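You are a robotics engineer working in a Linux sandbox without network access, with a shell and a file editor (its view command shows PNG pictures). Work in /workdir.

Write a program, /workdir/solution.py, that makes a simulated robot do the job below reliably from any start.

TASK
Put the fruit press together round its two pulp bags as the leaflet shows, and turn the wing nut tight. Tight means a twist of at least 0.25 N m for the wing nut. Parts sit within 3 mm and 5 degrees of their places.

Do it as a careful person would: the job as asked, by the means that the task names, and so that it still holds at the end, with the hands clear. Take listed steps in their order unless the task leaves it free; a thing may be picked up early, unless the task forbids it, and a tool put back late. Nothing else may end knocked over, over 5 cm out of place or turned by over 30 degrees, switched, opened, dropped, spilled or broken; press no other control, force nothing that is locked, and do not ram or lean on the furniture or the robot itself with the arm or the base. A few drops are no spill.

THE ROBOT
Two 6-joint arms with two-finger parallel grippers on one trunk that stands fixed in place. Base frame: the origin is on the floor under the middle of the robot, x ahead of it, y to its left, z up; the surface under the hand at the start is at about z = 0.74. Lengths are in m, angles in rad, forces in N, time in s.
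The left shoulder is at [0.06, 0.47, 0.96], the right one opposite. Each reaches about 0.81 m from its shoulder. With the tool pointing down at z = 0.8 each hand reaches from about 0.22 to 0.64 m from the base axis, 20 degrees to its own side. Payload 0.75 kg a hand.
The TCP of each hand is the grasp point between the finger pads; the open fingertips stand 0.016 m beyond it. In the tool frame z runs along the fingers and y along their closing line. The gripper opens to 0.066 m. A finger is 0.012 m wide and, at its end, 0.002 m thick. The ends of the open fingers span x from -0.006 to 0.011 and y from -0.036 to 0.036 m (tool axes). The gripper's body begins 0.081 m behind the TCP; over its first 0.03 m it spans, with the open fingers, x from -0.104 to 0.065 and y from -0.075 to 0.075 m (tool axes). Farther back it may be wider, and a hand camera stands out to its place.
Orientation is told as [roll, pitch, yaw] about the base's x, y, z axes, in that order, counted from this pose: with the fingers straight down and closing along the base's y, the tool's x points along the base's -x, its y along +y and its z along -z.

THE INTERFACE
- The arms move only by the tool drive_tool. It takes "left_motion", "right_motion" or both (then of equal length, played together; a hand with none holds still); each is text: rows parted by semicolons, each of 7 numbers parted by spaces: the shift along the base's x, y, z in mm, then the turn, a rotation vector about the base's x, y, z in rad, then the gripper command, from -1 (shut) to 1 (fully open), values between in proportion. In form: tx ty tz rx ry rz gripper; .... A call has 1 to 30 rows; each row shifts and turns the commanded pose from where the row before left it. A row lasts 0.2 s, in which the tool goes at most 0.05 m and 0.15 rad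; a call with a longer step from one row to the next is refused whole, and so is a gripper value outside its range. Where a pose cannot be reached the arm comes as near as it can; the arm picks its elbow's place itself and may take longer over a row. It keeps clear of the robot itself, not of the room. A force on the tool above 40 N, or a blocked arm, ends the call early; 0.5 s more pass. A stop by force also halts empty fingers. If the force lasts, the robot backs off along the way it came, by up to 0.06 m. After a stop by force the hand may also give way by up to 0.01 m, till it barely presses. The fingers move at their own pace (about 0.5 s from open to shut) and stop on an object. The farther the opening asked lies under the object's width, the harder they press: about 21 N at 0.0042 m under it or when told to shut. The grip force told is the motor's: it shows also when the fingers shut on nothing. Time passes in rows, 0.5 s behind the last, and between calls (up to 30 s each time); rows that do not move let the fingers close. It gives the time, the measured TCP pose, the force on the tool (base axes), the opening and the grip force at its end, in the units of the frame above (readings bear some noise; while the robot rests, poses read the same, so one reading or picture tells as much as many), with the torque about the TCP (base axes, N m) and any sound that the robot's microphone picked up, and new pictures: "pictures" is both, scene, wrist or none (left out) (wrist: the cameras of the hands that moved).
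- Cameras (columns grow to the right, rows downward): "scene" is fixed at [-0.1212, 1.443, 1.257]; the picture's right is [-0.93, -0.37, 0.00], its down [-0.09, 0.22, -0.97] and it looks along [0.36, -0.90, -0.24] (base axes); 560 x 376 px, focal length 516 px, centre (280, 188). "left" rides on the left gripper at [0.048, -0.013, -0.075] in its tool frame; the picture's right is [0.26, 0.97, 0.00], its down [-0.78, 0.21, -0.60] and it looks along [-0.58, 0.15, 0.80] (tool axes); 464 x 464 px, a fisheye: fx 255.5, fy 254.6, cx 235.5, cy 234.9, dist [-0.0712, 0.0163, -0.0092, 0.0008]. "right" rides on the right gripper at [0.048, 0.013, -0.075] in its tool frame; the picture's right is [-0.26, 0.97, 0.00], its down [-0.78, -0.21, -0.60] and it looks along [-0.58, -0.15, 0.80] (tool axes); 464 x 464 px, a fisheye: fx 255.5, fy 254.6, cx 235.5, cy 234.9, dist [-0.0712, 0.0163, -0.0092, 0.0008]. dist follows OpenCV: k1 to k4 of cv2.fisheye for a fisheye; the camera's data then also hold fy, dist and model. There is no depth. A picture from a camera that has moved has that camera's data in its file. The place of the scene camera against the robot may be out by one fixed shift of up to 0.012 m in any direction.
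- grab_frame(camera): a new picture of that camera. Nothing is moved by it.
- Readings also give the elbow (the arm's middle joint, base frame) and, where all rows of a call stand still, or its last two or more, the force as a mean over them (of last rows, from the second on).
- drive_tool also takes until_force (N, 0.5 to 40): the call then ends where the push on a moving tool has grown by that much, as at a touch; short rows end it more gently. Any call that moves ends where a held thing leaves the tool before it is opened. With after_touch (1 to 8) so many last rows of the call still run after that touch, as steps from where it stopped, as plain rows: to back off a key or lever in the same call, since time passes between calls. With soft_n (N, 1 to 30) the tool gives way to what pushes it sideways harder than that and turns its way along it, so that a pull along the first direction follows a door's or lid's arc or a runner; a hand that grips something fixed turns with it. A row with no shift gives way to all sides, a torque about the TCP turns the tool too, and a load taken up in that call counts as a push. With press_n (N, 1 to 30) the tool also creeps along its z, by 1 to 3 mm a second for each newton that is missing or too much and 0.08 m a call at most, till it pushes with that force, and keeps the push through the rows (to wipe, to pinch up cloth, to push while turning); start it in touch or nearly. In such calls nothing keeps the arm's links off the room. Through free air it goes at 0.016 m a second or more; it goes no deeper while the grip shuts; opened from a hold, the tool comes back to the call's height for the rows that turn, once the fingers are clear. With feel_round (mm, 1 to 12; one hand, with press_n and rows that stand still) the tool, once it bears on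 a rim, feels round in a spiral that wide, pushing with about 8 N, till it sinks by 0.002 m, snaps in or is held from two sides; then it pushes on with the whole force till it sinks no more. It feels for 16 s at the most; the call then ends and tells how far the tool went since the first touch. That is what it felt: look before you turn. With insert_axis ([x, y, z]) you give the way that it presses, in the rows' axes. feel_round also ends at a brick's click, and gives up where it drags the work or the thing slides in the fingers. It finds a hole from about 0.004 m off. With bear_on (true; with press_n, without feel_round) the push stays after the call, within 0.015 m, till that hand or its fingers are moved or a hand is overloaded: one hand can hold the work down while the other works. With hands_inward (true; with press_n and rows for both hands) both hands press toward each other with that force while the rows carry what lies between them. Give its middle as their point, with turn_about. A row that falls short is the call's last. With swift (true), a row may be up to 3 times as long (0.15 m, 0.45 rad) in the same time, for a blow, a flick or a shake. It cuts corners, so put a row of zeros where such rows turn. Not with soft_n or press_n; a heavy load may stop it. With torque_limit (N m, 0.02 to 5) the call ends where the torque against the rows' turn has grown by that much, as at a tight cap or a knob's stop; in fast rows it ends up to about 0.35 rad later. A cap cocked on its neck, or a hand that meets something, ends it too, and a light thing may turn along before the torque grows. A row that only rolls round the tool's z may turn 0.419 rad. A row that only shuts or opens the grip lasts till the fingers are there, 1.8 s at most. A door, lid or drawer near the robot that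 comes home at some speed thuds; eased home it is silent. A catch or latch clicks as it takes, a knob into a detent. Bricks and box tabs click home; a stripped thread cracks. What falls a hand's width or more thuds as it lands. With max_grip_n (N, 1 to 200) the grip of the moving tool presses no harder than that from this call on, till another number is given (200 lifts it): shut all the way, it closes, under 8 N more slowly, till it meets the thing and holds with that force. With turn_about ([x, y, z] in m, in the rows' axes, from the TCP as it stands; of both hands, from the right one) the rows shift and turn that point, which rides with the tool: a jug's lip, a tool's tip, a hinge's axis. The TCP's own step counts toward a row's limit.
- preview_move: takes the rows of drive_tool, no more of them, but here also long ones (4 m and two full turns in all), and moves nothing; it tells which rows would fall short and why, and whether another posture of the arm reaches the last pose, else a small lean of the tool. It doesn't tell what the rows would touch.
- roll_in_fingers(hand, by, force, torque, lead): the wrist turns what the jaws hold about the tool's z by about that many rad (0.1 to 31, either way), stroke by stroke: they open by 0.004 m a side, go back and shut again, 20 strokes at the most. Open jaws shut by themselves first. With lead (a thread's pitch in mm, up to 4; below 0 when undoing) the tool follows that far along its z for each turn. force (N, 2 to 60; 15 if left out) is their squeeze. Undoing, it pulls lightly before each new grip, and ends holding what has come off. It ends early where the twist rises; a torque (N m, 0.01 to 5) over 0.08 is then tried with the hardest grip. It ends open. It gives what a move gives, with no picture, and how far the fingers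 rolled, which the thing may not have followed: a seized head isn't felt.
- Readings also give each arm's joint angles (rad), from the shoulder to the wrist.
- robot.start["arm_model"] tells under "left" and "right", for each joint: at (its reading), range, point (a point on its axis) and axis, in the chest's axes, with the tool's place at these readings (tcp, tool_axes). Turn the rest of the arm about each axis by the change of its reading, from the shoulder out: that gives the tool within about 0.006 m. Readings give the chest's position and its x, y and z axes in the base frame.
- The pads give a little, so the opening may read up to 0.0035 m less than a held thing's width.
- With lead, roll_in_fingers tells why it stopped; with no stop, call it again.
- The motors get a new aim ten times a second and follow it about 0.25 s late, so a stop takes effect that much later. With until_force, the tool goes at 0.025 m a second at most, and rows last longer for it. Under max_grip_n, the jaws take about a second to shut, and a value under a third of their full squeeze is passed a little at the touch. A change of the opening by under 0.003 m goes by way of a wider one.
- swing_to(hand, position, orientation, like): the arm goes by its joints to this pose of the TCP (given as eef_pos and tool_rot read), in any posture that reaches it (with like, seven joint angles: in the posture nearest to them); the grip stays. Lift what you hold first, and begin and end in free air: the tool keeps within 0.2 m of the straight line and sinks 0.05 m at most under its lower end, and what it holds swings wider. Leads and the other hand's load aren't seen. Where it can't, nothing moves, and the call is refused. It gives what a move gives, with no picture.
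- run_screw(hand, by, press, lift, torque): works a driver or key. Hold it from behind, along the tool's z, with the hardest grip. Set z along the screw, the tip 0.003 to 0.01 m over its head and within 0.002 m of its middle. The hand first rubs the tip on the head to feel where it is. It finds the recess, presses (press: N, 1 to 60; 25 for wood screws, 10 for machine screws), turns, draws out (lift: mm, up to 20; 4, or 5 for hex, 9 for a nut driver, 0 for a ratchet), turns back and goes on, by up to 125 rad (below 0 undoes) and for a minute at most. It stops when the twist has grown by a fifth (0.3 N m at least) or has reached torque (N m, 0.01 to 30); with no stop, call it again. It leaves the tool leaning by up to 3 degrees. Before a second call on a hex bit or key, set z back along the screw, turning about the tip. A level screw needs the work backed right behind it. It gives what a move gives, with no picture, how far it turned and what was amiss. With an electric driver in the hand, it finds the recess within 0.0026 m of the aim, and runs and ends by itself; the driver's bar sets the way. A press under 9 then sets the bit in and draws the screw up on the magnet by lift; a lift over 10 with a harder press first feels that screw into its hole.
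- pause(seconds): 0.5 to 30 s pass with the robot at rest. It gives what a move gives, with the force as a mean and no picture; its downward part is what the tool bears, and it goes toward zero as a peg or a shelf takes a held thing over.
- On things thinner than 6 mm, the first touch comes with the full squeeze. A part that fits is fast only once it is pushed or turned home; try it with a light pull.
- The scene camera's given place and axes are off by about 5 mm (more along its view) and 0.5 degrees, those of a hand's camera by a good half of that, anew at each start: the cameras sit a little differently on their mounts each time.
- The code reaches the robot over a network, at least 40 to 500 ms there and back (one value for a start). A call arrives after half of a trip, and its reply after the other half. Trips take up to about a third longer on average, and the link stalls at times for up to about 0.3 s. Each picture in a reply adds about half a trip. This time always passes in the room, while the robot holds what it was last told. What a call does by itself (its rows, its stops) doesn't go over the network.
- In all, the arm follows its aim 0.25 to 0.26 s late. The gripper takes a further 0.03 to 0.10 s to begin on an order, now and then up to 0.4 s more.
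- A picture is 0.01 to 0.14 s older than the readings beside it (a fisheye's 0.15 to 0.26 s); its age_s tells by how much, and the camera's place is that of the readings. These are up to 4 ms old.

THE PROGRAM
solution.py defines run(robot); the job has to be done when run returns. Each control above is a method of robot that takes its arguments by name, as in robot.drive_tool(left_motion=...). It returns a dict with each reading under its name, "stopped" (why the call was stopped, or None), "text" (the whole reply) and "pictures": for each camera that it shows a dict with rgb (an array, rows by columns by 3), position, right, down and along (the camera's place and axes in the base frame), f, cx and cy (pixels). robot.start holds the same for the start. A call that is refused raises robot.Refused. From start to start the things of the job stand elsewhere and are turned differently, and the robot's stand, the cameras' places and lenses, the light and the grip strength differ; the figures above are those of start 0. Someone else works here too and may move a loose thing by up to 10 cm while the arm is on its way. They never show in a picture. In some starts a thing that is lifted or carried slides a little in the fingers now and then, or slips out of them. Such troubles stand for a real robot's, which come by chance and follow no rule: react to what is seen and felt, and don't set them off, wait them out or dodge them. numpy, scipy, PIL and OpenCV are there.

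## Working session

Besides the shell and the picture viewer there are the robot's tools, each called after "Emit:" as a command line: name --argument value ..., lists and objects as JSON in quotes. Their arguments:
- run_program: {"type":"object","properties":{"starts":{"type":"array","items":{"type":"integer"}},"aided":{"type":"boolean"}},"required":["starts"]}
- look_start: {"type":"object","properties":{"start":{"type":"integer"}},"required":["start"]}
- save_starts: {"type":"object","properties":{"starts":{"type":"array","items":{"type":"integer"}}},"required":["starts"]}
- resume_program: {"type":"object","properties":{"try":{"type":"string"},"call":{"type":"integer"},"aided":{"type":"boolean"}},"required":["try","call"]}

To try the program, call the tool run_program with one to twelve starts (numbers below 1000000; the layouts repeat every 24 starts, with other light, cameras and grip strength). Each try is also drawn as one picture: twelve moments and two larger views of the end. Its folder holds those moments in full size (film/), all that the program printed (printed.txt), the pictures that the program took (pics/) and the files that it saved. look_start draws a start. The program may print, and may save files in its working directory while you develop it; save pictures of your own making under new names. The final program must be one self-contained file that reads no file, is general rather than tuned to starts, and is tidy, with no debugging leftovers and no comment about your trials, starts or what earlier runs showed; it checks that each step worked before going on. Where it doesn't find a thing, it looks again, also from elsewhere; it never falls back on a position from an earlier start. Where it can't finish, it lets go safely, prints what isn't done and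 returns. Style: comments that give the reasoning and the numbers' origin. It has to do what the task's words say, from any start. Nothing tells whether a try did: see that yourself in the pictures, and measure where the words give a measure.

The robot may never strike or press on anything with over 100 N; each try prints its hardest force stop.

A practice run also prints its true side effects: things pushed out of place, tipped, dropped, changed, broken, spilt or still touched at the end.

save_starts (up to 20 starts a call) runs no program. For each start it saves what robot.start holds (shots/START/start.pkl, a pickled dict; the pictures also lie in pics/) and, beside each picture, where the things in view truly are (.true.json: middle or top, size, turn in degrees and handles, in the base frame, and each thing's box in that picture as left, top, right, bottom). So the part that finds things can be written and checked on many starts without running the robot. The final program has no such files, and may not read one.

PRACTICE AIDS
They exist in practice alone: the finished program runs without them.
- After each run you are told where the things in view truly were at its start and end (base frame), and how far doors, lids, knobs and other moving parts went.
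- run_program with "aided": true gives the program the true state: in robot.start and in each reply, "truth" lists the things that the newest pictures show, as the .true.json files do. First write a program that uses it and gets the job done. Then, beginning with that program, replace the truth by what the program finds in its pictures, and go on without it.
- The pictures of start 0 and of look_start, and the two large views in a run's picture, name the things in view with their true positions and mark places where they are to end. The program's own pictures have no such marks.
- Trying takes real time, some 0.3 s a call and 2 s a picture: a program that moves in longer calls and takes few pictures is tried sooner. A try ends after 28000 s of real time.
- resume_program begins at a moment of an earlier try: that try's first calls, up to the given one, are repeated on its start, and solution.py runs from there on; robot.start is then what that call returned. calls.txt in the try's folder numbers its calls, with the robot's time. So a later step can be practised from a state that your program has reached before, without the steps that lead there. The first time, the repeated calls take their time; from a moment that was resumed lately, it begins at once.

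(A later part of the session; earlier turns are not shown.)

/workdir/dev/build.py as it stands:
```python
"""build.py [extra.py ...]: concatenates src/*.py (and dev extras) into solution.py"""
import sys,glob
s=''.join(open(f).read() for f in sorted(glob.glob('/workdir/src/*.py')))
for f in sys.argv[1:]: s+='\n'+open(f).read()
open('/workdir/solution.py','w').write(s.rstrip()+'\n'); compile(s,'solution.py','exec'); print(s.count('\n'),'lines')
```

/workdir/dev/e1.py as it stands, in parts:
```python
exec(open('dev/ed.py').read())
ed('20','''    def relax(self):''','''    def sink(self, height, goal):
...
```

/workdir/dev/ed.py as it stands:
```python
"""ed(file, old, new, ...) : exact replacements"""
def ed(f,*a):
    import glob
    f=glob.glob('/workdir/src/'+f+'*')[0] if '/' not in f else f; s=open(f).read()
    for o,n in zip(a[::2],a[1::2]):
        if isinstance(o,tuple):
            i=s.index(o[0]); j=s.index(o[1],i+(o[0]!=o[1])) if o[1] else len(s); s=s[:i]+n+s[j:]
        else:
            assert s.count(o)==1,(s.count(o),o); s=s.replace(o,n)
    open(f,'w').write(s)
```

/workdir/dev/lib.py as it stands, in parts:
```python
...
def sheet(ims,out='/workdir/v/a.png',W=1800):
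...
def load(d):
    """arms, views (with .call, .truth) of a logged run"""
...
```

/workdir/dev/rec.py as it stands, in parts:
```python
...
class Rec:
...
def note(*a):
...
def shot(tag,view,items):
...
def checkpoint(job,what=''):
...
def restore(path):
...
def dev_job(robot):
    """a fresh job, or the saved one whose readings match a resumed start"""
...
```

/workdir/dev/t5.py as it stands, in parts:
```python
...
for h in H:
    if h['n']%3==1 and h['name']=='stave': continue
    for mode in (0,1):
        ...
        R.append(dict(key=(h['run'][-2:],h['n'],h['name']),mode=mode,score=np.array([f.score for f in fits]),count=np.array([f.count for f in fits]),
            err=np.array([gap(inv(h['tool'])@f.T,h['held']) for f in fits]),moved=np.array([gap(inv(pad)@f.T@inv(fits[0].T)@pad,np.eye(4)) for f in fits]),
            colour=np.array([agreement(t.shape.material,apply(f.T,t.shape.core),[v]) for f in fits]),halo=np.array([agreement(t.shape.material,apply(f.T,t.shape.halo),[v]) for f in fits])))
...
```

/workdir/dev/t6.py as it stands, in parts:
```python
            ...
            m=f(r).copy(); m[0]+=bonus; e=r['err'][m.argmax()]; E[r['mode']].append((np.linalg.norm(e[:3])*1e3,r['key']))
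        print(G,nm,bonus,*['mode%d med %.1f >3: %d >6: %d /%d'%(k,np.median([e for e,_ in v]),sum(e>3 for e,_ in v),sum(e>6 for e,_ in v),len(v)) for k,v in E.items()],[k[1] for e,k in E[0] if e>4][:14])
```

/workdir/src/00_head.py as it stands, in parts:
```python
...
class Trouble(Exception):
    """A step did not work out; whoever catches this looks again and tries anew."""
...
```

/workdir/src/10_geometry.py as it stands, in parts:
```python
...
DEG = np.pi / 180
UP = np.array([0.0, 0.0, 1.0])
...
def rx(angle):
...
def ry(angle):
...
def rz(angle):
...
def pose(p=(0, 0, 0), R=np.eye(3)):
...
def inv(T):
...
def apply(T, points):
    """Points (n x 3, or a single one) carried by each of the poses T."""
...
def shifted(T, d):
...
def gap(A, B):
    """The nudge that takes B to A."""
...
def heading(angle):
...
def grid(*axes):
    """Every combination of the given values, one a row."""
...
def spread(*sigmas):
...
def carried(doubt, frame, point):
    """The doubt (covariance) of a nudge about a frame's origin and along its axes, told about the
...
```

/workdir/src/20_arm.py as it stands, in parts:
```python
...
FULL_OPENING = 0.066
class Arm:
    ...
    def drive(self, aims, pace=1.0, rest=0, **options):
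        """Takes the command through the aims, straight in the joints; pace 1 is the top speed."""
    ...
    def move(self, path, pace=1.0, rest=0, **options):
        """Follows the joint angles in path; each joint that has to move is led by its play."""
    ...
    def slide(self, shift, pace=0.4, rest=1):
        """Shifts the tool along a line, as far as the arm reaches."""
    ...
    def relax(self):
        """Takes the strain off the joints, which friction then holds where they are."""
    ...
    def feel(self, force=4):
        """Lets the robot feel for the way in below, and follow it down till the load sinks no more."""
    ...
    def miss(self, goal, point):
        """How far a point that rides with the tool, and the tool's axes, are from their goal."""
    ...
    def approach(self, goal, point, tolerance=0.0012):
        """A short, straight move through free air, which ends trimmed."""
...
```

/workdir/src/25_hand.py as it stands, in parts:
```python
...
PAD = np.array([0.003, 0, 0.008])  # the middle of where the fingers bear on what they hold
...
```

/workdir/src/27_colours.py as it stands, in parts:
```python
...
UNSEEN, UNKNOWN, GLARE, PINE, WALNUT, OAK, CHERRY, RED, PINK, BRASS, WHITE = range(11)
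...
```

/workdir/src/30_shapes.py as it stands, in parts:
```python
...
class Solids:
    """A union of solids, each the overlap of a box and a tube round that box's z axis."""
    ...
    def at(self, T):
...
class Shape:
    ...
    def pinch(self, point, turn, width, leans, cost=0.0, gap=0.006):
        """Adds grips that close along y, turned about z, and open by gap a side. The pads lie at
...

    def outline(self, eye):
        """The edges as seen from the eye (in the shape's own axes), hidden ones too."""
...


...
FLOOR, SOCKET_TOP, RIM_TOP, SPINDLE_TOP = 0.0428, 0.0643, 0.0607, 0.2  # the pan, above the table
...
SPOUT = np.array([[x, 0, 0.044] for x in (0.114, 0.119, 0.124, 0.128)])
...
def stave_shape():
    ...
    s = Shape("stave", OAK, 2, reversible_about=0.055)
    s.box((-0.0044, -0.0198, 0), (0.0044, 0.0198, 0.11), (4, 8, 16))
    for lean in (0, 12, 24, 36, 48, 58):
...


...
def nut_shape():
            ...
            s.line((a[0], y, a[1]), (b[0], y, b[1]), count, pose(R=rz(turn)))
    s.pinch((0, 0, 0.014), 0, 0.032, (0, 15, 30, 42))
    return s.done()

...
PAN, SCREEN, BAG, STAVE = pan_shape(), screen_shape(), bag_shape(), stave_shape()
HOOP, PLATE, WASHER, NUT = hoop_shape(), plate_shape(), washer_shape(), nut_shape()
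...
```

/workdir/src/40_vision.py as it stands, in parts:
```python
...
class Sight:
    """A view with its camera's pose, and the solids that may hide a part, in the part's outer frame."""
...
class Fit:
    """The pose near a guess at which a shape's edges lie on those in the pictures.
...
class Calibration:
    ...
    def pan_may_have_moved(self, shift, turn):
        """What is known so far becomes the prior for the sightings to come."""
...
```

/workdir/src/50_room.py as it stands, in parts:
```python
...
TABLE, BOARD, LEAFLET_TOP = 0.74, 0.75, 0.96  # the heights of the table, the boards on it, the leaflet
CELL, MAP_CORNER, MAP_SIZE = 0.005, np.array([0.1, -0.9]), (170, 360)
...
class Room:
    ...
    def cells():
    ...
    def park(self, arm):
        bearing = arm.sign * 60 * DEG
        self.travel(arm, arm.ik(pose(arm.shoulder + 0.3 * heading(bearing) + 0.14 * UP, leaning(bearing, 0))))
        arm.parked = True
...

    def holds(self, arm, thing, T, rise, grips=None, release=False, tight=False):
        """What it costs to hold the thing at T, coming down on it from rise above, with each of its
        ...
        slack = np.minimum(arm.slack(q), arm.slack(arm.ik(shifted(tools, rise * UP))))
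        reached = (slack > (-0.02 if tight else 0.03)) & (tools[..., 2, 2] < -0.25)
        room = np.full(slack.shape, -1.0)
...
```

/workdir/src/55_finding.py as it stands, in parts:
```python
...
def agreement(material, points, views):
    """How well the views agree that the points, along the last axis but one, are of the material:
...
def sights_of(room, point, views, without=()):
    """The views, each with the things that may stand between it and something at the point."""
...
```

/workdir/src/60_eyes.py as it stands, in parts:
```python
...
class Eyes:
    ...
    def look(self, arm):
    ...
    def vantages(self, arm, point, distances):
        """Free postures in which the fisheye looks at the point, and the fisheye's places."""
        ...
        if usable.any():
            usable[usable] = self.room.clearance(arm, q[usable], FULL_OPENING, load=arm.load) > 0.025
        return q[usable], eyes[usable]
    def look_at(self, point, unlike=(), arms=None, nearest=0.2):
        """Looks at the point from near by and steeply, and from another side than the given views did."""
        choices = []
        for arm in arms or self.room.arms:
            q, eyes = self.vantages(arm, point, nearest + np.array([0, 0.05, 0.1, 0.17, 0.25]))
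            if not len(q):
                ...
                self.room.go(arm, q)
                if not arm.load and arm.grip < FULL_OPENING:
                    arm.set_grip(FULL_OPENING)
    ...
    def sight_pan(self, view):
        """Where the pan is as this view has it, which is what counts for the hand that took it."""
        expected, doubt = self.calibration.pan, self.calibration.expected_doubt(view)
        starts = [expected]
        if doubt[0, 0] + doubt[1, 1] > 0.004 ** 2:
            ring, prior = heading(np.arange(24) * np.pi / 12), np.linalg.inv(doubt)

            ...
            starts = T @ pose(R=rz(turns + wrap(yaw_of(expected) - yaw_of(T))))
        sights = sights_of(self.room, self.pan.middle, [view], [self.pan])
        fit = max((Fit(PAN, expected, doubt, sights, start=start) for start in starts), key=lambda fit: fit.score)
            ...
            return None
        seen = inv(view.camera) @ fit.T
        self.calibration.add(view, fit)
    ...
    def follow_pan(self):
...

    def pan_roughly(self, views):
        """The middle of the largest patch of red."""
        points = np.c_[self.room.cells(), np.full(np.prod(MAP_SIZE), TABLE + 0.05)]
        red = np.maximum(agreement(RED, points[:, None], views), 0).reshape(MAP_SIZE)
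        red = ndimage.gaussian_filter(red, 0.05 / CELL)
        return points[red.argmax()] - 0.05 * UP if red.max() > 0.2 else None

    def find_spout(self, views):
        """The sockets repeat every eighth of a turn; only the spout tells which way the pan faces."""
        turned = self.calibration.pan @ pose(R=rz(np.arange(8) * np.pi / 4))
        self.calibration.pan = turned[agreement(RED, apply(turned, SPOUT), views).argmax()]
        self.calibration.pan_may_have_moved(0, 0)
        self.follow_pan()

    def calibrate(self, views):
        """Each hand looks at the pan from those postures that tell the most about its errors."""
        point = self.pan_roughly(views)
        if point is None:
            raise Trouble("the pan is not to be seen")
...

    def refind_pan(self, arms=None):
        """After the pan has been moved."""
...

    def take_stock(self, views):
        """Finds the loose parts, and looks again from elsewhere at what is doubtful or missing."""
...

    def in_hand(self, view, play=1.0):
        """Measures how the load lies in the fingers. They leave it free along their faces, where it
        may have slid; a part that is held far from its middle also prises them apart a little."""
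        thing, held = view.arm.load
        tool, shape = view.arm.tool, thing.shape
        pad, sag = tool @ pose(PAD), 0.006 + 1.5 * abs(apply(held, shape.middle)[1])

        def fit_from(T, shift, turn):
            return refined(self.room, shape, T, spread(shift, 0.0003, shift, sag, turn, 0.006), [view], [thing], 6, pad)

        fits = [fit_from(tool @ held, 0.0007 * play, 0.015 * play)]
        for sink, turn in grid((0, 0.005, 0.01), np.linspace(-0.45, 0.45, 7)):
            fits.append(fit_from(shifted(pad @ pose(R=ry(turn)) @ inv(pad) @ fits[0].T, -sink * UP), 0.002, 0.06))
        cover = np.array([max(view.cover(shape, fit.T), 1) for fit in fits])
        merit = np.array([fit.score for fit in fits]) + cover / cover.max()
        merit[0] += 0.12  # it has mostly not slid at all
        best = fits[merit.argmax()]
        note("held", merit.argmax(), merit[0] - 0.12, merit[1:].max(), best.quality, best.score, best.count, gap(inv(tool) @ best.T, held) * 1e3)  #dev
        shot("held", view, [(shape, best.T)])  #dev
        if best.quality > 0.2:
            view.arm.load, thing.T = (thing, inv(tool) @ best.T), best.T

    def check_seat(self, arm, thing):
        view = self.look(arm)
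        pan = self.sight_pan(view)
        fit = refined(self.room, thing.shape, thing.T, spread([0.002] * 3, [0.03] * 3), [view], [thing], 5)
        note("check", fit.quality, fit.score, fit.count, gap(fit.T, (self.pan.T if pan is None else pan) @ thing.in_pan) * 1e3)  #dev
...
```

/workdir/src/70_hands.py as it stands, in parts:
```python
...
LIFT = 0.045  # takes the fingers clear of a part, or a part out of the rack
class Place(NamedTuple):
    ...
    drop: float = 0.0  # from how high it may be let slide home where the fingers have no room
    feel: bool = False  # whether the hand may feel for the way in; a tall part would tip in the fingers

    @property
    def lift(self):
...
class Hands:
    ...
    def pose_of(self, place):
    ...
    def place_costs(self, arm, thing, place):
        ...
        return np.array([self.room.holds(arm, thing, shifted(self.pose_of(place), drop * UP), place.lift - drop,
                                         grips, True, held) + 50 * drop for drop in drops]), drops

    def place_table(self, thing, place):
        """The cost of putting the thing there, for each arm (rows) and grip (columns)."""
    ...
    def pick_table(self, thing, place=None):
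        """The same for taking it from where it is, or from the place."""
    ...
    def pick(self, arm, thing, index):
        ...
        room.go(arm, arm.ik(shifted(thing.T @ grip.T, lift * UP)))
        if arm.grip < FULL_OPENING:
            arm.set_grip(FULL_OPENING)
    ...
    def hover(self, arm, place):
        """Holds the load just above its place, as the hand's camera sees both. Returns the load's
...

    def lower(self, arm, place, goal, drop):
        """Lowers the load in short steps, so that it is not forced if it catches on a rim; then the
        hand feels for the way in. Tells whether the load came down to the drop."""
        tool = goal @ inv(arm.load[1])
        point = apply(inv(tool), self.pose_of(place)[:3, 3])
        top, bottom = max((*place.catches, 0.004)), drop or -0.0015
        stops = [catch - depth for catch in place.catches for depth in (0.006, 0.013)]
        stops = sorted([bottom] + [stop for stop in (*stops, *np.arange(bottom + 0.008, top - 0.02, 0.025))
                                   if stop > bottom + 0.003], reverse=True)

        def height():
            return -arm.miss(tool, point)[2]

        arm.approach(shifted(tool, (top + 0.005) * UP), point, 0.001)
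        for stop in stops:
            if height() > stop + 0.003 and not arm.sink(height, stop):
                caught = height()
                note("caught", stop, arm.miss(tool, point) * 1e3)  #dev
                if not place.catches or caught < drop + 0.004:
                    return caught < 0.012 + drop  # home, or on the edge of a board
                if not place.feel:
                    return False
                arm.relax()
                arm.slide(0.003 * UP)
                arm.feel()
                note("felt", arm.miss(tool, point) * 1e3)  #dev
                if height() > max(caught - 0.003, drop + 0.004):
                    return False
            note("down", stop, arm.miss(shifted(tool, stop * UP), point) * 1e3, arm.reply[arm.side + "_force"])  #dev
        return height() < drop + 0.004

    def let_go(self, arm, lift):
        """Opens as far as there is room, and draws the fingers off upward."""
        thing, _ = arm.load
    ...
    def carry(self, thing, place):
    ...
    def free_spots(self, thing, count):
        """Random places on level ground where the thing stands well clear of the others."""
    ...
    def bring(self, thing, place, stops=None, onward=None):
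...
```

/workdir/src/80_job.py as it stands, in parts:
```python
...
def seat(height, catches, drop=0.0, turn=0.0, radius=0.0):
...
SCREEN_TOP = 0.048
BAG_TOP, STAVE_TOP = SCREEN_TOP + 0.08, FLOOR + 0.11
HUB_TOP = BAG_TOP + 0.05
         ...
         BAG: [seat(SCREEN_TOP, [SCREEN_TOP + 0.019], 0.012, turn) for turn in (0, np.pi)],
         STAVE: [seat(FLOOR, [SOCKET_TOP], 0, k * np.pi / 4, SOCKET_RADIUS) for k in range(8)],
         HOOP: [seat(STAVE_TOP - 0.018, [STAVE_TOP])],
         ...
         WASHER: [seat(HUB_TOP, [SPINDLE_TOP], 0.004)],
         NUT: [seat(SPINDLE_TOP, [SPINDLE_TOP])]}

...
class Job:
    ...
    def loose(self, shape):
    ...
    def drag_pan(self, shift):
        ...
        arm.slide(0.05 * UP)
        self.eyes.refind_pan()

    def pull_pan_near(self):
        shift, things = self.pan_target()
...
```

```bash
cd /workdir && sed -i 's/(0.0044, 0.0198, 0.11), (4, 8, 16))/(0.0044, 0.0198, 0.11), (8, 10, 12))/' src/30_shapes.py && python - <<'E'
s=open('/workdir/dev/t5.py').read()
s=s.replace("if h['n']%3==1 and h['name']=='stave': continue","if h['n'] in (291,300,302,529,531,542,544,553,555,413,423,433,356,364) : continue")
s=s.replace("err=np.array([gap(inv(h['tool'])@f.T,h['held']) for f in fits])","err=np.array([[norm(apply(f.T,t.shape.skin)-apply(T0,t.shape.skin),axis=1).max(),0,0] for f in fits])")
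open('/workdir/dev/t5.py','w').write(s)
E
(python dev/t5.py 0 & python dev/t5.py 1; wait); sed -i "s/,meanc=.*).items/).items/; s/\[k\[1\] for e,k in E\[0\] if e>4\]\[:14\]/[(k[1],k[2][-4:]) for e,k in E[0] if e>5][:14]/" dev/t6.py; python dev/t6.py | grep -v sum3
```

```text
0 mean 0.03 mode0 med 1.8 >3: 32 >6: 10 /130 mode1 med 2.0 >3: 38 >6: 20 /130 [(201, 'tave'), (246, 'tave'), (346, 'tave'), (372, 'tave'), (194, ' bag'), (285, 'tave'), (305, 'tave'), (383, 'tave'), (520, 'hoop'), (304, 'tave'), (391, 'tave'), (401, 'tave'), (448, 'tave'), (498, 'hoop')]
0 mean 0.08 mode0 med 1.7 >3: 27 >6: 7 /130 mode1 med 2.3 >3: 42 >6: 18 /130 [(201, 'tave'), (372, 'tave'), (194, ' bag'), (285, 'tave'), (305, 'tave'), (383, 'tave'), (304, 'tave'), (401, 'tave'), (424, 'tave'), (448, 'tave')]
0 mean 0.15 mode0 med 1.7 >3: 26 >6: 8 /130 mode1 med 2.5 >3: 55 >6: 27 /130 [(198, 'tave'), (201, 'tave'), (315, 'tave'), (372, 'tave'), (285, 'tave'), (305, 'tave'), (331, 'tave'), (383, 'tave'), (304, 'tave'), (328, 'tave'), (424, 'tave'), (448, 'tave')]
0 sum 0.03 mode0 med 1.9 >3: 32 >6: 10 /130 mode1 med 2.0 >3: 37 >6: 20 /130 [(201, 'tave'), (246, 'tave'), (346, 'tave'), (372, 'tave'), (194, ' bag'), (285, 'tave'), (305, 'tave'), (383, 'tave'), (520, 'hoop'), (304, 'tave'), (391, 'tave'), (401, 'tave'), (448, 'tave'), (498, 'hoop')]
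0 sum 0.08 mode0 med 1.7 >3: 28 >6: 7 /130 mode1 med 2.3 >3: 40 >6: 18 /130 [(201, 'tave'), (315, 'tave'), (372, 'tave'), (194, ' bag'), (285, 'tave'), (305, 'tave'), (383, 'tave'), (304, 'tave'), (401, 'tave'), (448, 'tave')]
0 sum 0.15 mode0 med 1.7 >3: 26 >6: 8 /130 mode1 med 2.5 >3: 55 >6: 27 /130 [(198, 'tave'), (201, 'tave'), (315, 'tave'), (372, 'tave'), (285, 'tave'), (305, 'tave'), (331, 'tave'), (383, 'tave'), (304, 'tave'), (328, 'tave'), (424, 'tave'), (448, 'tave')]
1 mean 0.03 mode0 med 1.7 >3: 30 >6: 8 /130 mode1 med 2.0 >3: 37 >6: 11 /130 [(268, 'tave'), (194, ' bag'), (205, ' bag'), (308, 'tave'), (334, 'tave'), (278, 'tave'), (520, 'hoop'), (328, 'tave'), (475, 'tave'), (498, 'hoop')]
1 mean 0.08 mode0 med 1.5 >3: 17 >6: 3 /130 mode1 med 2.1 >3: 40 >6: 14 /130 [(268, 'tave'), (194, ' bag'), (278, 'tave')]
1 mean 0.15 mode0 med 1.5 >3: 12 >6: 1 /130 mode1 med 2.3 >3: 53 >6: 28 /130 [(268, 'tave')]
1 sum 0.03 mode0 med 1.7 >3: 30 >6: 9 /130 mode1 med 2.0 >3: 37 >6: 12 /130 [(268, 'tave'), (194, ' bag'), (205, ' bag'), (281, 'tave'), (308, 'tave'), (334, 'tave'), (278, 'tave'), (520, 'hoop'), (328, 'tave'), (475, 'tave'), (498, 'hoop')]
1 sum 0.08 mode0 med 1.5 >3: 16 >6: 2 /130 mode1 med 2.0 >3: 39 >6: 12 /130 [(268, 'tave'), (194, ' bag')]
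1 sum 0.15 mode0 med 1.5 >3: 12 >6: 1 /130 mode1 med 2.3 >3: 51 >6: 25 /130 [(268, 'tave')]
```

```bash
cd /workdir && cat > /tmp/e.py <<'E'
exec(open('dev/ed.py').read())
ed('60',
('    def in_hand','    def check_seat'),'''    def in_hand(self, view, play=1.0):
        """Measures how the load lies in the fingers. They leave it free along their faces, where it
        may have slid; a part that is held far from its middle also prises them apart a little."""
        thing, held = view.arm.load
        tool, shape, sights = view.arm.tool, thing.shape, [Sight(view, view.camera, Solids())]
        pad, sag = tool @ pose(PAD), 0.006 + 0.5 * abs(apply(held, shape.middle)[1])

        def fit_from(T, R, sink, shift, turn):
            T = shifted(pad @ pose(R=R) @ inv(pad) @ T, -sink * UP)
            doubt = carried(spread(shift, 0.0003, shift, sag, turn, 0.006), pad, T[:3, 3])
            return Fit(shape, T, doubt, sights, np.geomspace(6, 0.8, 6))

        def evidence(fit):
            return (fit.score - 0.5) * fit.count

        still = max((fit_from(tool @ held, rx(droop), 0, 0.0005 * play, 0.012 * play)
                     for droop in ((0,) if sag < 0.02 else (-0.1, -0.05, 0, 0.05, 0.1))), key=evidence)
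        slid = max((fit_from(still.T, ry(turn), sink, 0.002, 0.06)
                    for sink, turn in grid((0, 0.005, 0.01), np.linspace(-0.45, 0.45, 7))), key=evidence)
        best = slid if evidence(slid) > evidence(still) + 0.09 * still.count else still  # mostly it has not slid
        note("held", "SLID" * (best is slid), still.score, slid.score, best.count, gap(inv(tool) @ best.T, held) * 1e3)  #dev
        shot("held", view, [(shape, best.T)])  #dev
        if best.score > 0.45:
            view.arm.load, thing.T = (thing, inv(tool) @ best.T), best.T

''',
'''        for arm in arms or self.room.arms:
            q, eyes = self.vantages(arm, point, nearest''','''        for arm in arms or [arm for arm in self.room.arms if not arm.load]:
            q, eyes = self.vantages(arm, point, nearest''',
'if not arm.load and arm.grip < FULL_OPENING','if arm.grip < FULL_OPENING',
'FULL_OPENING, load=arm.load) > 0.025','FULL_OPENING) > 0.025',
'''        starts = [expected]
        if doubt[0, 0] + doubt[1, 1] > 0.004 ** 2:
''','''        starts, unsure = [expected], doubt[0, 0] + doubt[1, 1] > 0.004 ** 2
        if unsure:
''',
('        sights = sights_of(self.room, self.pan.middle, [view]','        seen = inv(view.camera)'),
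'''        # Seen from above, the plate hides much of the pan. But it has little play on the spindle.
        plates = [thing for thing in self.room.things if thing.seat and thing.shape is PLATE]
        shape = PAN.with_part(PLATE, plates[0].in_pan[2, 3]) if plates else PAN
        sights = sights_of(self.room, self.pan.middle, [view], [self.pan, *plates])
        fit = max((Fit(shape, expected, doubt, sights, start=start) for start in starts), key=lambda fit: fit.score)
        note("pan", fit.score, fit.count, gap(fit.T, expected) * 1e3)  #dev
        if fit.count < (90 if unsure else 20):
            return None if unsure else expected
        if fit.score < 0.55:
            return None
''',
('    def pan_roughly','    def calibrate'),'''    def pan_roughly(self, views):
        """Where a ring of red of the pan's size lies, with none round it."""
        points = np.c_[self.room.cells(), np.full(np.prod(MAP_SIZE), TABLE + 0.05)]
        red = np.maximum(agreement(RED, points[:, None], views), 0).reshape(MAP_SIZE)
        radius = CELL * np.hypot(*np.mgrid[-30:31, -30:31])
        ring, outside = np.abs(radius - 0.09) < 0.015, np.abs(radius - 0.135) < 0.015
        match = cv2.filter2D(red, -1, ring / ring.sum() - 0.5 * outside / outside.sum(), borderType=cv2.BORDER_CONSTANT)
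        return points[match.argmax()] - 0.05 * UP if match.max() > 0.2 else None

    def find_spout(self, views, trust=0.0):
        """The sockets repeat every eighth of a turn; only the spout tells which way the pan faces.
        trust speaks for the way that it was thought to face."""
        turned = self.calibration.pan @ pose(R=rz(np.arange(8) * np.pi / 4))
        self.calibration.pan = turned[np.argmax(agreement(RED, apply(turned, SPOUT), views) + trust * np.eye(8)[0])]
        self.calibration.pan_may_have_moved(0, 0)
        self.follow_pan()

''',
('    def refind_pan','    def take_stock'),'''    def refind_pan(self):
        """After the pan has been moved."""
        views, point = [], self.pan.T[:3, 3]
        for _ in range(3):
            for _ in range(2):
                views += self.look_at(point + 0.05 * UP, views, nearest=0.3)
            seen = self.pan_roughly(views)
            if seen is not None:
                point = np.r_[seen[:2], self.pan.T[2, 3]]
                self.calibration.pan = pose(point, self.pan.T[:3, :3])
                self.calibration.pan_may_have_moved(0.02, 0.3)
                if sum(self.sight_pan(view) is not None for view in views) >= 2:
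                    self.pan.lost = False
                    return self.find_spout(views, trust=0.7)
        raise Trouble("the pan is not to be seen")

''')
ed('30','''    def outline(self, eye):''','''    def with_part(self, part, height):
        """The same shape with a round part on its axis."""
        both = copy.copy(self)
        both.edges = np.concatenate([self.edges, part.edges + np.outer([height, 0, 0], UP)])
        both.barrels = self.barrels + [(radius, z + height) for radius, z in part.barrels]
        both.solids = self.solids + part.solids.at(pose(height * UP))
        return both

    def outline(self, eye):''')
ed('50','''        bearing = arm.sign * 60 * DEG
''','''        bearing = arm.sign * (-10 if arm.load else 60) * DEG  # a load stays over the table
''','arm.shoulder + 0.3 * heading(bearing) + 0.14 * UP','arm.shoulder + (0.37 if arm.load else 0.3) * heading(bearing) + 0.14 * UP')
ed('80','SCREEN_TOP + 0.08, FLOOR + 0.11','SCREEN_TOP + 0.08, 0.155','STAVE: [seat(FLOOR,','STAVE: [seat(STAVE_TOP - 0.11,','self.eyes.refind_pan()\n\n    def pull','pan.lost = True\n\n    def pull')
ed('70',('    def lower','    def let_go'),'''    def lower(self, arm, place, goal, drop):
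        """Lowers the load in short steps, so that it is not forced if it catches on a rim; then the
        hand feels for the way in. Tells whether the load came down to the drop. With no drop it is
        lowered till it bears, because pictures tell least well how far down it hangs."""
        tool = goal @ inv(arm.load[1])
        point = apply(inv(tool), self.pose_of(place)[:3, 3])
        top = max((*place.catches, 0.004))
        stops = [catch - depth for catch in place.catches for depth in (0.006, 0.013)]
        stops = sorted([stop for stop in (*stops, *np.arange(drop + 0.005, top - 0.02, 0.025)) if stop > drop + 0.003]
                       + ([drop] if drop else [-0.005, -0.011, -0.017]), reverse=True)

        def height():
            return -arm.miss(tool, point)[2]

        arm.approach(shifted(tool, (top + 0.005) * UP), point, 0.001)
        for stop in stops:
            if height() > stop + 0.003 and not arm.sink(height, stop):
                caught = height()
                note("caught", stop, arm.miss(tool, point) * 1e3, arm.reply[arm.side + "_force"])  #dev
                if caught < max(place.drop + 0.002, 0.004):
                    return True
                if not place.feel:
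                    return caught < min(place.catches or (0.025,)) - 0.009  # past the rim it finds its own way
                arm.relax()
                arm.slide(0.003 * UP)
                arm.feel()
                note("felt", arm.miss(tool, point) * 1e3)  #dev
                if height() > max(caught - 0.003, drop + 0.004):
                    return False
            note("down", stop, arm.miss(shifted(tool, stop * UP), point) * 1e3, arm.reply[arm.side + "_force"])  #dev
        return height() < drop + 0.004

''')
E
python /tmp/e.py; cat > dev/x4.py <<'E'
def tr(tag):
    t=[t for t in Rec.me.truth or [] if t['name']=='wing nut']
    note(tag,[(x['centre'],np.array(x['centre'])*1e3,x['yaw'],x['tilt'])[1:] for x in t])
def run(robot):
    job=dev_job(robot)
    try:
        job.run()
    except Exception as e:
        note(traceback.format_exc()); print('FAILED',Rec.me.n,repr(e))
E
python dev/build.py dev/rec.py dev/x4.py
```

```text
2073 lines
```

Emit:
resume_program --try "019_start20" --call 542 --aided true

```text
start 20: the program ran to its end; ended at 858 s after 24 calls; force stops 0; side effects: none; picture: runs/020_start20/film.png
truly, at the start (base frame, m): press pan middle [0.49, -0.036, 0.84], turned -86.0 degrees; drain screen middle [0.348, -0.28, 0.761], turned -137.0 degrees; pulp bag middle [0.434, 0.34, 0.79], turned -92.0 degrees; pulp bag middle [0.429, 0.196, 0.79], turned -92.0 degrees; stave middle [0.588, 0.37, 0.805], turned -92.0 degrees; stave middle [0.585, 0.298, 0.805], turned -92.0 degrees; stave middle [0.582, 0.226, 0.805], turned -92.0 degrees; stave middle [0.58, 0.154, 0.805], turned -92.0 degrees; stave middle [0.523, 0.373, 0.805], turned -92.0 degrees; stave middle [0.52, 0.301, 0.805], turned -92.0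 degrees; stave middle [0.517, 0.229, 0.805], turned -92.0 degrees; stave middle [0.515, 0.157, 0.805], turned -92.0 degrees; basket hoop middle [0.608, -0.39, 0.77], turned -162.0 degrees; pressing plate middle [0.376, -0.464, 0.775], turned -113.0 degrees; thrust washer middle [0.309, 0.228, 0.753], turned -33.0 degrees; wing nut middle [0.33, 0.399, 0.768], turned 36.0 degrees
truly, at the end (base frame, m): press pan middle [0.339, -0.076, 0.84], turned -98.0 degrees; pulp bag middle [0.328, -0.076, 0.828], turned 82.0 degrees; pulp bag middle [0.384, -0.085, 0.828], turned -102.0 degrees; stave middle [0.393, -0.128, 0.84], turned -143.0 degrees; stave middle [0.404, -0.04, 0.84], turned -53.0 degrees; stave middle [0.305, -0.115, 0.84], turned -53.0 degrees; stave middle [0.416, -0.086, 0.84], turned -98.0 degrees; stave middle [0.293, -0.07, 0.84], turned -98.0 degrees; stave middle [0.346, -0.139, 0.84], turned 172.0 degrees; stave middle [0.317, -0.028, 0.84], turned -143.0 degrees; stave middle [0.363, -0.016, 0.84], turned -8.0 degrees; basket hoop middle [0.356, -0.076, 0.898], turned -98.0 degrees; pressing plate middle [0.355, -0.078, 0.893], turned -42.0 degrees; thrust washer middle [0.355, -0.079, 0.921], turned -6.0 degrees; wing nut middle [0.33, 0.399, 0.768], turned 36.0 degrees; hoop board middle [0.473, -0.355, 0.745], turned -92.0 degrees
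wing nut 0
```

```bash
cd /workdir && cat runs/020_start20/notes.txt | cut -c1-150; ls runs/020_start20; python - <<'E'
exec(open('/workdir/dev/lib.py').read())
job=restore('/workdir/runs/020_start20/state_566.pkl'); h=job.hands; nut=job.loose(NUT)[0]
print(nut.T[:3,3],job.eyes.pan.T[:3,3],[norm((job.eyes.pan.T[:3,3]-a.shoulder)[:2]) for a in job.room.arms])
print(h.pick_table(nut).round(2)); print(h.place_table(nut,SEATS[NUT][0]).round(2))
for g in NUT.grips: print(g.T[:3,3],round(np.degrees(np.arccos(-g.T[2,2]))),g.cost)
E
```

```text
542 resumed /workdir/runs/019_start20/state_542.pkl
542 checkpoint thrust washer t 0
542 next thrust washer [1.7] [1.7] 0
542 relay thrust washer 1.7 2.1
546 pick thrust washer left 7 0.66 0.986 71 [0.5 -1.3 -0.7 5.3 1.2 0.6]
546    true pick [-5.0 -0.7 2.3] yaw 4 tilt 0 0.4
548 miss [-0.2 -0.2 -1.1 -1.8 -1.3 -5.0]
549 down [-0.6 0.5 -0.9 -0.4 -0.8 -5.1]
550 down [0.3 0.4 0.8 -0.9 -4.1 -1.9]
551 shut 0.04 0.042 [-0.7 1.2 0.8 4.2 1.6 -3.1]
553 held  0.85 0.885 60 [-0.2 0.4 -1.7 0.5 9.2 -0.5]
553    true held [-5.2 -2.0 1.3] yaw 3 tilt 0 1.3
553 put thrust washer left True 0.0655 0
556 held  0.9 0.934 60 [0.6 -0.2 0.5 -2.0 24.3 1.1]
556    true held [-5.0 -2.0 -0.3] yaw 1 tilt 1 1.6
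556 pan 0.845 182 [0.2 0.8 0.2 -7.9 -1.0 1.1]
557 miss [0.2 1.8 1.1 -2.7 1.0 -2.5]
558 miss [-0.5 0.8 -1.8 -1.1 3.2 -3.5]
559 down 0.016 [0.3 0.4 0.4 -2.2 -0.6 -6.6] (-0.3 1.7 1.3)
560 down 0.009 [0.8 -0.0 0.1 -2.0 -1.4 -7.0] (1.4 -2.6 2.4)
562 push 5.5 5.3 (2.4 -2.6 11.5)
562 caught -0.005 [0.6 1.5 -0.3 10.9 -0.7 -5.9] (2.4 -2.6 11.5)
566 pan 0.818 158 [0.4 0.2 0.4 -4.1 0.4 -9.5]
566 check 0.461 1.0 40 [-0.0 -3.1 -2.5 1.8 -4.8 8.1]
566    true check [-5.2 0.9 2.8] yaw 2 tilt 0 0.2
566 checkpoint end t 858.1
calls.txt
film
film.png
log.pkl
notes.txt
pics
printed.txt
shots.pkl
solution.py
state_542.pkl
state_566.pkl
[0.3345 0.4013 0.7484] [ 0.3599 -0.0774  0.7393] [np.float64(0.6241589248867552), np.float64(0.49409380213293236)]
[[0.17 0.44 0.71 0.03 0.32 0.61 0.5  0.74 1.04 1.   1.22 1.51]
 [ inf  inf  inf  inf  inf  inf  inf  inf  inf  inf  inf  inf]]
[[ inf  inf  inf  inf  inf  inf  inf  inf  inf 0.34 0.63 0.93]
 [0.02 0.32 0.62 0.01 0.31 0.61 0.11 0.41 0.71 0.27 0.57 0.87]]
[0.003 0.    0.022] 0 0.018
[0.003 0.    0.025] 0 0.318
[0.003 0.    0.028] 0 0.618
[0.0008 0.     0.0225] 15 0.009999282489811679
[0.0001 0.     0.0254] 15 0.3099992824898117
[-0.0007  0.      0.0283] 15 0.6099992824898116
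[-0.0014  0.      0.0224] 30 0.11166083610283842
[-0.0029  0.      0.025 ] 30 0.41166083610283843
[-0.0044  0.      0.0276] 30 0.7116608361028384
[-0.0031  0.      0.022 ] 42 0.27194691420197475
[-0.0051  0.      0.0242] 42 0.5719469142019747
[-0.0071  0.      0.0264] 42 0.8719469142019747
```

```bash
cd /workdir && cat > /tmp/e.py <<'E'
exec(open('dev/ed.py').read())
ed('30','''    s.pinch((0, 0, 0.014), 0, 0.032, (0, 15, 30, 42))''','''    s.pinch((-PAD[0], 0, 0.014), 0, 0.032, [0])  # with the hub on the axis that the hand rolls about
    s.pinch((0, 0, 0.014), 0, 0.032, (15, 30, 42))''')
ed('50','release=False, tight=False):','release=False, tight=False, lean=1.3):','(tools[..., 2, 2] < -0.25)','(tools[..., 2, 2] < -math.cos(lean))')
ed('70','''a tall part would tip in the fingers
''','''a tall part would tip in the fingers
    lean: float = 1.3  # how far from straight down the fingers may point
''','grips, True, held) + 50 * drop for drop in drops]), drops','grips, True, held, place.lean) + 50 * drop for drop in drops]), drops')
ed('80','NUT: [seat(SPINDLE_TOP, [SPINDLE_TOP])]','NUT: [seat(SPINDLE_TOP, [SPINDLE_TOP])._replace(lean=0.06)]')
E
python /tmp/e.py; cat > dev/x4.py <<'E'
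def tr(tag,arm):
    t=[t for t in Rec.me.truth or [] if t['name']=='wing nut']
    note(tag,[(np.array(x['centre'])*1e3,x['yaw'],x['tilt']) for x in t],arm.tool[:3,3]*1e3,arm.read[5],arm.opening,arm.reply[arm.side+'_force'],arm.reply[arm.side+'_wrist_torque'],arm.reply['text'].split('chest axes')[1].split('\n')[1:])
def run(robot):
    job=dev_job(robot); h=job.hands
    try:
        nut=job.loose(NUT)[0]; place=SEATS[NUT][0]
        put=h.put
        def put2(arm,p):
            if not p.in_press: return put(arm,p)
            checkpoint(job,'nut in hand')
            goal,att,drop=h.hover(arm,p); tool=goal@inv(arm.load[1]); point=apply(inv(tool),goal[:3,3])
            arm.approach(shifted(tool,.005*UP),point,.001); tr('above',arm); checkpoint(job,'above')
            for stop in(-.003,-.008,-.014):
                r=arm.sink(lambda:-arm.miss(tool,point)[2],stop); note(stop,r,arm.miss(tool,point)*1e3); tr('sunk',arm)
                if not r: break
            h.eyes.look(arm); checkpoint(job,'on')
            while arm.read[5]<2.3:
                arm.move([arm.plan+[0,0,0,0,0,.4]],rest=1); tr('roll',arm)
            h.eyes.look(arm); checkpoint(job,'rolled')
        h.put=put2
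        import types
        del h.put; Hands.put=lambda s,arm,p:put2(arm,p)
        h.bring(nut,place)
    except Exception as e:
        note(traceback.format_exc()); print('FAILED',Rec.me.n,repr(e))
E
python dev/build.py dev/rec.py dev/x4.py; python - <<'E'
exec(open('/workdir/dev/lib.py').read())
for g in NUT.grips[:3]: print(g.T[:3,3])
E
```

```text
2092 lines
[0.    0.    0.022]
[0.    0.    0.025]
[0.    0.    0.028]
```

Emit:
resume_program --try "020_start20" --call 566 --aided true

```text
start 20: the program ran to its end; ended at 859 s after 0 calls; force stops 0; side effects: none; picture: runs/021_start20/film.png
truly, at the start (base frame, m): press pan middle [0.49, -0.036, 0.84], turned -86.0 degrees; drain screen middle [0.348, -0.28, 0.761], turned -137.0 degrees; pulp bag middle [0.434, 0.34, 0.79], turned -92.0 degrees; pulp bag middle [0.429, 0.196, 0.79], turned -92.0 degrees; stave middle [0.588, 0.37, 0.805], turned -92.0 degrees; stave middle [0.585, 0.298, 0.805], turned -92.0 degrees; stave middle [0.582, 0.226, 0.805], turned -92.0 degrees; stave middle [0.58, 0.154, 0.805], turned -92.0 degrees; stave middle [0.523, 0.373, 0.805], turned -92.0 degrees; stave middle [0.52, 0.301, 0.805], turned -92.0 degrees; stave middle [0.517, 0.229, 0.805], turned -92.0 degrees; stave middle [0.515, 0.157, 0.805], turned -92.0 degrees; basket hoop middle [0.608, -0.39, 0.77], turned -162.0 degrees; pressing plate middle [0.376, -0.464, 0.775], turned -113.0 degrees; thrust washer middle [0.309, 0.228, 0.753], turned -33.0 degrees; wing nut middle [0.33, 0.399, 0.768], turned 36.0 degrees
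truly, at the end (base frame, m): press pan middle [0.339, -0.076, 0.84], turned -98.0 degrees; pulp bag middle [0.328, -0.076, 0.828], turned 82.0 degrees; pulp bag middle [0.384, -0.085, 0.828], turned -102.0 degrees; stave middle [0.393, -0.128, 0.84], turned -143.0 degrees; stave middle [0.404, -0.04, 0.84], turned -53.0 degrees; stave middle [0.305, -0.115, 0.84], turned -53.0 degrees; stave middle [0.416, -0.086, 0.84], turned -98.0 degrees; stave middle [0.293, -0.07, 0.84], turned -98.0 degrees; stave middle [0.346, -0.139, 0.84], turned 172.0 degrees; stave middle [0.317, -0.028, 0.84], turned -143.0 degrees; stave middle [0.363, -0.016, 0.84], turned -8.0 degrees; basket hoop middle [0.356, -0.076, 0.898], turned -98.0 degrees; pressing plate middle [0.355, -0.078, 0.893], turned -42.0 degrees; thrust washer middle [0.354, -0.078, 0.921], turned -5.0 degrees; wing nut middle [0.33, 0.399, 0.768], turned 36.0 degrees; hoop board middle [0.473, -0.355, 0.745], turned -92.0 degrees
FAILED 566 NoWay('no hand can take the wing nut there')
```

```bash
cd /workdir && cat runs/021_start20/notes.txt | head -5; python - <<'E'
exec(open('/workdir/dev/lib.py').read())
job=restore('/workdir/runs/020_start20/state_566.pkl'); h=job.hands; nut=job.loose(NUT)[0]
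print(h.pick_table(nut).round(2)); print(h.place_table(nut,SEATS[NUT][0]).round(2))
t=time.time(); S=h.free_spots(nut,120); P=np.array([s.T[:3,3] for s in S]); print(len(S),time.time()-t)
room=job.room
im=np.zeros(MAP_SIZE+(3,),np.uint8); im[room.table]=(200,200,160); im[room.height==BOARD]=(150,100,50); im[room.lowest==BOARD]=(100,60,30); im[room.height>.8]=255
im=cv2.resize(im,None,fx=4,fy=4,interpolation=0)
def px(p): return tuple(int(v) for v in ((p[:2]-MAP_CORNER)/CELL*4)[::-1])
for s in S:
    c=h.pick_table(nut,s); cv2.circle(im,px(s.T[:3,3]),4,(255*int(np.isfinite(c[0].min())),255*int(np.isfinite(c[1,:3].min())),0),-1)
cv2.circle(im,px(job.eyes.pan.T[:3,3]),int(.105/CELL*4),(255,0,0),2)
for a in room.arms: cv2.circle(im,px(a.shoulder),int(.59/CELL*4),(0,0,255),1)
sheet([im[::-1,::-1]])
E
```

```text
566 resumed /workdir/runs/020_start20/state_566.pkl
566 relay wing nut inf inf
566 Traceback (most recent call last):
  File "solution.py", line 2090, in run
    h.bring(nut,place)
[[0.18 0.45 0.72 0.03 0.32 0.61 0.5  0.74 1.04 1.   1.22 1.51]
 [ inf  inf  inf  inf  inf  inf  inf  inf  inf  inf  inf  inf]]
[[ inf  inf  inf  inf  inf  inf  inf  inf  inf  inf  inf  inf]
 [0.02 0.32 0.62  inf  inf  inf  inf  inf  inf  inf  inf  inf]]
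120 0.007636308670043945
```

View /workdir/v/a.png

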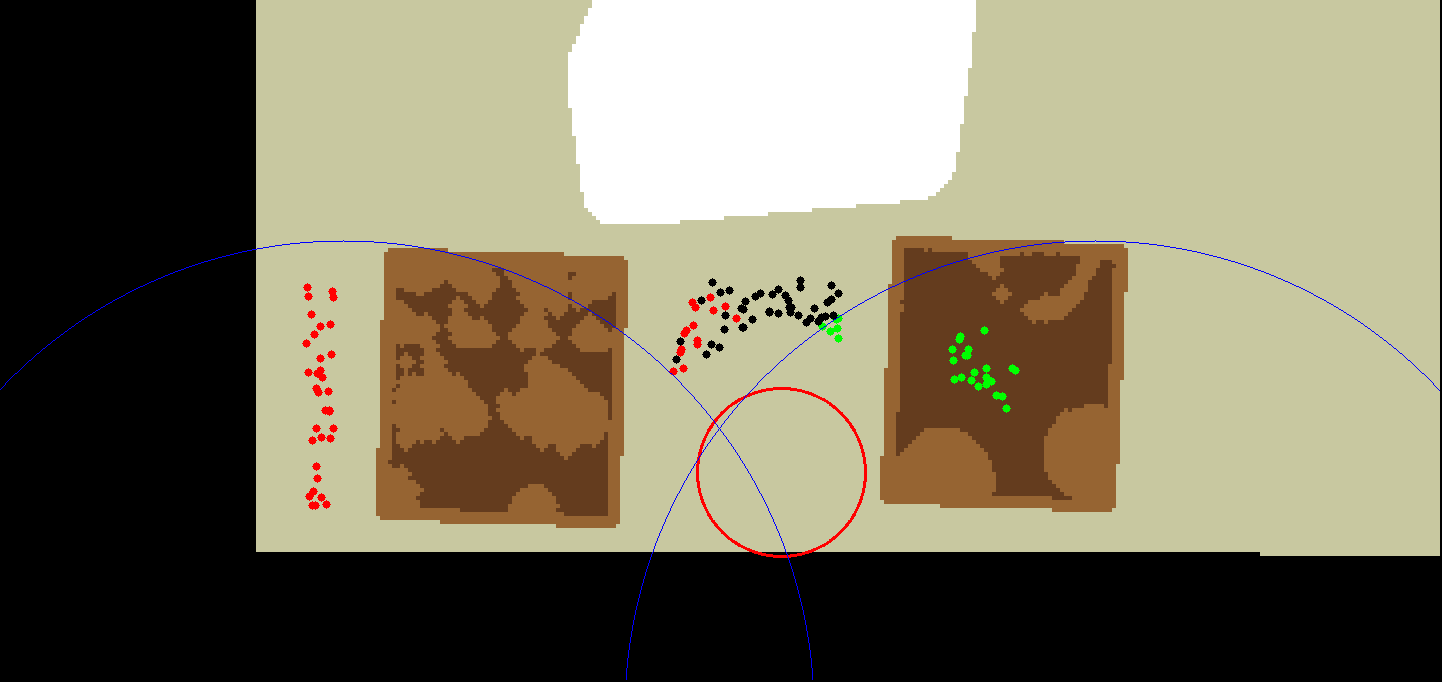

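```bash
cd /workdir && sed -i 's/._replace(lean=0.06)\]/]/' src/80_job.py && cat > dev/x4.py <<'E'
def tr(tag,arm):
    t=[t for t in Rec.me.truth or [] if t['name']=='wing nut']
    note(tag,[(np.array(x['centre'])*1e3,x['yaw'],x['tilt']) for x in t],arm.tool[:3,3]*1e3,arm.read[5],arm.opening,arm.reply[arm.side+'_force'],arm.reply[arm.side+'_wrist_torque'],arm.reply['text'].split('chest axes')[1].split('\n')[1:])
def run(robot):
    job=dev_job(robot); h=job.hands
    try:
        nut=job.loose(NUT)[0]; place=SEATS[NUT][0]
        def put2(arm,p):
            checkpoint(job,'nut in hand')
            goal,att,drop=h.hover(arm,p); tool=goal@inv(arm.load[1]); point=apply(inv(tool),goal[:3,3])
            arm.approach(shifted(tool,.005*UP),point,.001); tr('above',arm); checkpoint(job,'above')
            for stop in(-.003,-.008,-.014,-.02):
                r=arm.sink(lambda:-arm.miss(tool,point)[2],stop); note(stop,r,arm.miss(tool,point)*1e3); tr('sunk',arm)
                if not r: break
            h.eyes.look(arm); checkpoint(job,'on')
            h.let_go(arm,LIFT); tr('let go',arm); arm.drive([],rest=10); h.eyes.look(arm); tr('later',arm); checkpoint(job,'free')
        Hands.put=lambda s,arm,p:put2(arm,p)
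        h.carry(nut,place)
    except Exception as e:
        note(traceback.format_exc()); print('FAILED',Rec.me.n,repr(e))
E
python dev/build.py dev/rec.py dev/x4.py
```

```text
2086 lines
```

Emit:
resume_program --try "020_start20" --call 566 --aided true

```text
start 20: the program ran to its end; ended at 899 s after 28 calls; force stops 0; side effects: none; picture: runs/022_start20/film.png
truly, at the start (base frame, m): press pan middle [0.49, -0.036, 0.84], turned -86.0 degrees; drain screen middle [0.348, -0.28, 0.761], turned -137.0 degrees; pulp bag middle [0.434, 0.34, 0.79], turned -92.0 degrees; pulp bag middle [0.429, 0.196, 0.79], turned -92.0 degrees; stave middle [0.588, 0.37, 0.805], turned -92.0 degrees; stave middle [0.585, 0.298, 0.805], turned -92.0 degrees; stave middle [0.582, 0.226, 0.805], turned -92.0 degrees; stave middle [0.58, 0.154, 0.805], turned -92.0 degrees; stave middle [0.523, 0.373, 0.805], turned -92.0 degrees; stave middle [0.52, 0.301, 0.805], turned -92.0 degrees; stave middle [0.517, 0.229, 0.805], turned -92.0 degrees; stave middle [0.515, 0.157, 0.805], turned -92.0 degrees; basket hoop middle [0.608, -0.39, 0.77], turned -162.0 degrees; pressing plate middle [0.376, -0.464, 0.775], turned -113.0 degrees; thrust washer middle [0.309, 0.228, 0.753], turned -33.0 degrees; wing nut middle [0.33, 0.399, 0.768], turned 36.0 degrees
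truly, at the end (base frame, m): press pan middle [0.339, -0.076, 0.84], turned -98.0 degrees; pulp bag middle [0.328, -0.076, 0.828], turned 82.0 degrees; pulp bag middle [0.384, -0.085, 0.828], turned -102.0 degrees; stave middle [0.393, -0.128, 0.84], turned -143.0 degrees; stave middle [0.404, -0.04, 0.84], turned -53.0 degrees; stave middle [0.305, -0.115, 0.84], turned -53.0 degrees; stave middle [0.416, -0.086, 0.84], turned -98.0 degrees; stave middle [0.293, -0.07, 0.84], turned -98.0 degrees; stave middle [0.346, -0.139, 0.84], turned 172.0 degrees; stave middle [0.317, -0.028, 0.84], turned -143.0 degrees; stave middle [0.363, -0.016, 0.84], turned -8.0 degrees; basket hoop middle [0.356, -0.076, 0.898], turned -98.0 degrees; pressing plate middle [0.355, -0.078, 0.893], turned -42.0 degrees; thrust washer middle [0.354, -0.078, 0.921], turned -5.0 degrees; wing nut middle [0.355, -0.078, 0.953], turned 172.0 degrees; muslin middle [0.4, -0.733, 0.759], its own corners [[0.305, -0.773, 0.741], [0.348, -0.7, 0.741], [0.453, -0.709, 0.741], [0.394, -0.804, 0.742]], 23% lying open
```

```bash
cd /workdir && cat runs/022_start20/notes.txt | cut -c1-200; python dev/pv.py 1.3 $(grep -E "checkpoint (on|free)|held  " runs/022_start20/notes.txt | awk '{print "022_start20:"$1}')
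```

```text
566 resumed /workdir/runs/020_start20/state_566.pkl
570 pick wing nut left 9 0.436 0.853 117 [0.1 -0.6 -1.0 4.4 -9.2 4.5]
570    true pick [-4.3 -1.7 2.6] yaw 0 tilt 0 0.8
572 miss [-0.7 -1.7 0.7 -6.4 4.2 -1.6]
573 miss [0.1 0.0 0.3 0.7 2.0 0.3]
574 down [-0.378 0.374 -0.086 0.397 -0.489 0.250]
575 down [0.4 0.4 1.0 1.3 -0.5 1.1]
576 shut 0.0315 0.032 [-0.3 0.5 1.0 5.3 1.2 1.0]
578 held  0.827 0.843 91 [-0.9 0.3 0.2 -0.3 -14.0 3.6]
578    true held [-4.5 -1.2 1.9] yaw 0 tilt 1 0.9
578 checkpoint nut in hand t 874.2
578 put wing nut left True 0.207 0
582 held  0.744 0.778 91 [0.0 0.1 -0.1 -4.8 -9.6 6.7]
582    true held [-4.9 -1.1 1.2] yaw 0 tilt 1 0.7
582 pan 0.832 107 [-0.0 0.2 -0.0 -3.2 -5.3 1.8]
583 miss [0.9 0.3 -0.5 -2.1 -3.2 3.9]
583 above (([353.0 -78.0 964.0] 172.0 1)) [354.7 -76.7 965.3] -1.3 0.0315 (0.6 -0.9 2.2) (0.13 0.1 -0.03) ()
583 checkpoint above t 887.8
584 -0.003 True [-0.2 0.7 1.8 2.5 1.1 -0.4]
584 sunk (([354.0 -78.0 957.0] 173.0 0)) [355.8 -77.0 958.0] -1.3 0.0315 (0 -2.4 3.4) (0.1 0.11 -0.04) ()
586 push 2.6 2.6 (0.3 -6.6 10.2)
586 -0.008 True [-0.6 0.6 5.4 2.8 12.8 -0.7]
586 sunk (([355.0 -78.0 953.0] 173.0 0)) [355.9 -76.8 954.4] -1.3 0.0315 (0.3 -6.6 10.2) (0.26 0.2 0.02) ()
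588 push 8.5 8.4 (-3.3 -2.0 15.2)
588 -0.014 False [-0.9 0.8 5.6 8.5 27.0 3.4]
588 sunk (([355.0 -78.0 953.0] 172.0 0)) [355.9 -76.9 954.2] -1.3 0.0315 (-3.3 -2.0 15.2) (0.54 0.15 0.07) ()
589 checkpoint on t 892.7
592 let go (([355.0 -78.0 953.0] 172.0 0)) [354.9 -75.0 996.0] -1.3 0.0453 (-4.5 14.0 -3.4) (-0.08 -0.06 0) ()
594 later (([355.0 -78.0 953.0] 172.0 0)) [355.0 -75.2 996.5] -1.3 0.0453 (-3.3 11.2 -2.9) (-0.11 -0.11 0) ()
594 checkpoint free t 899.2
```

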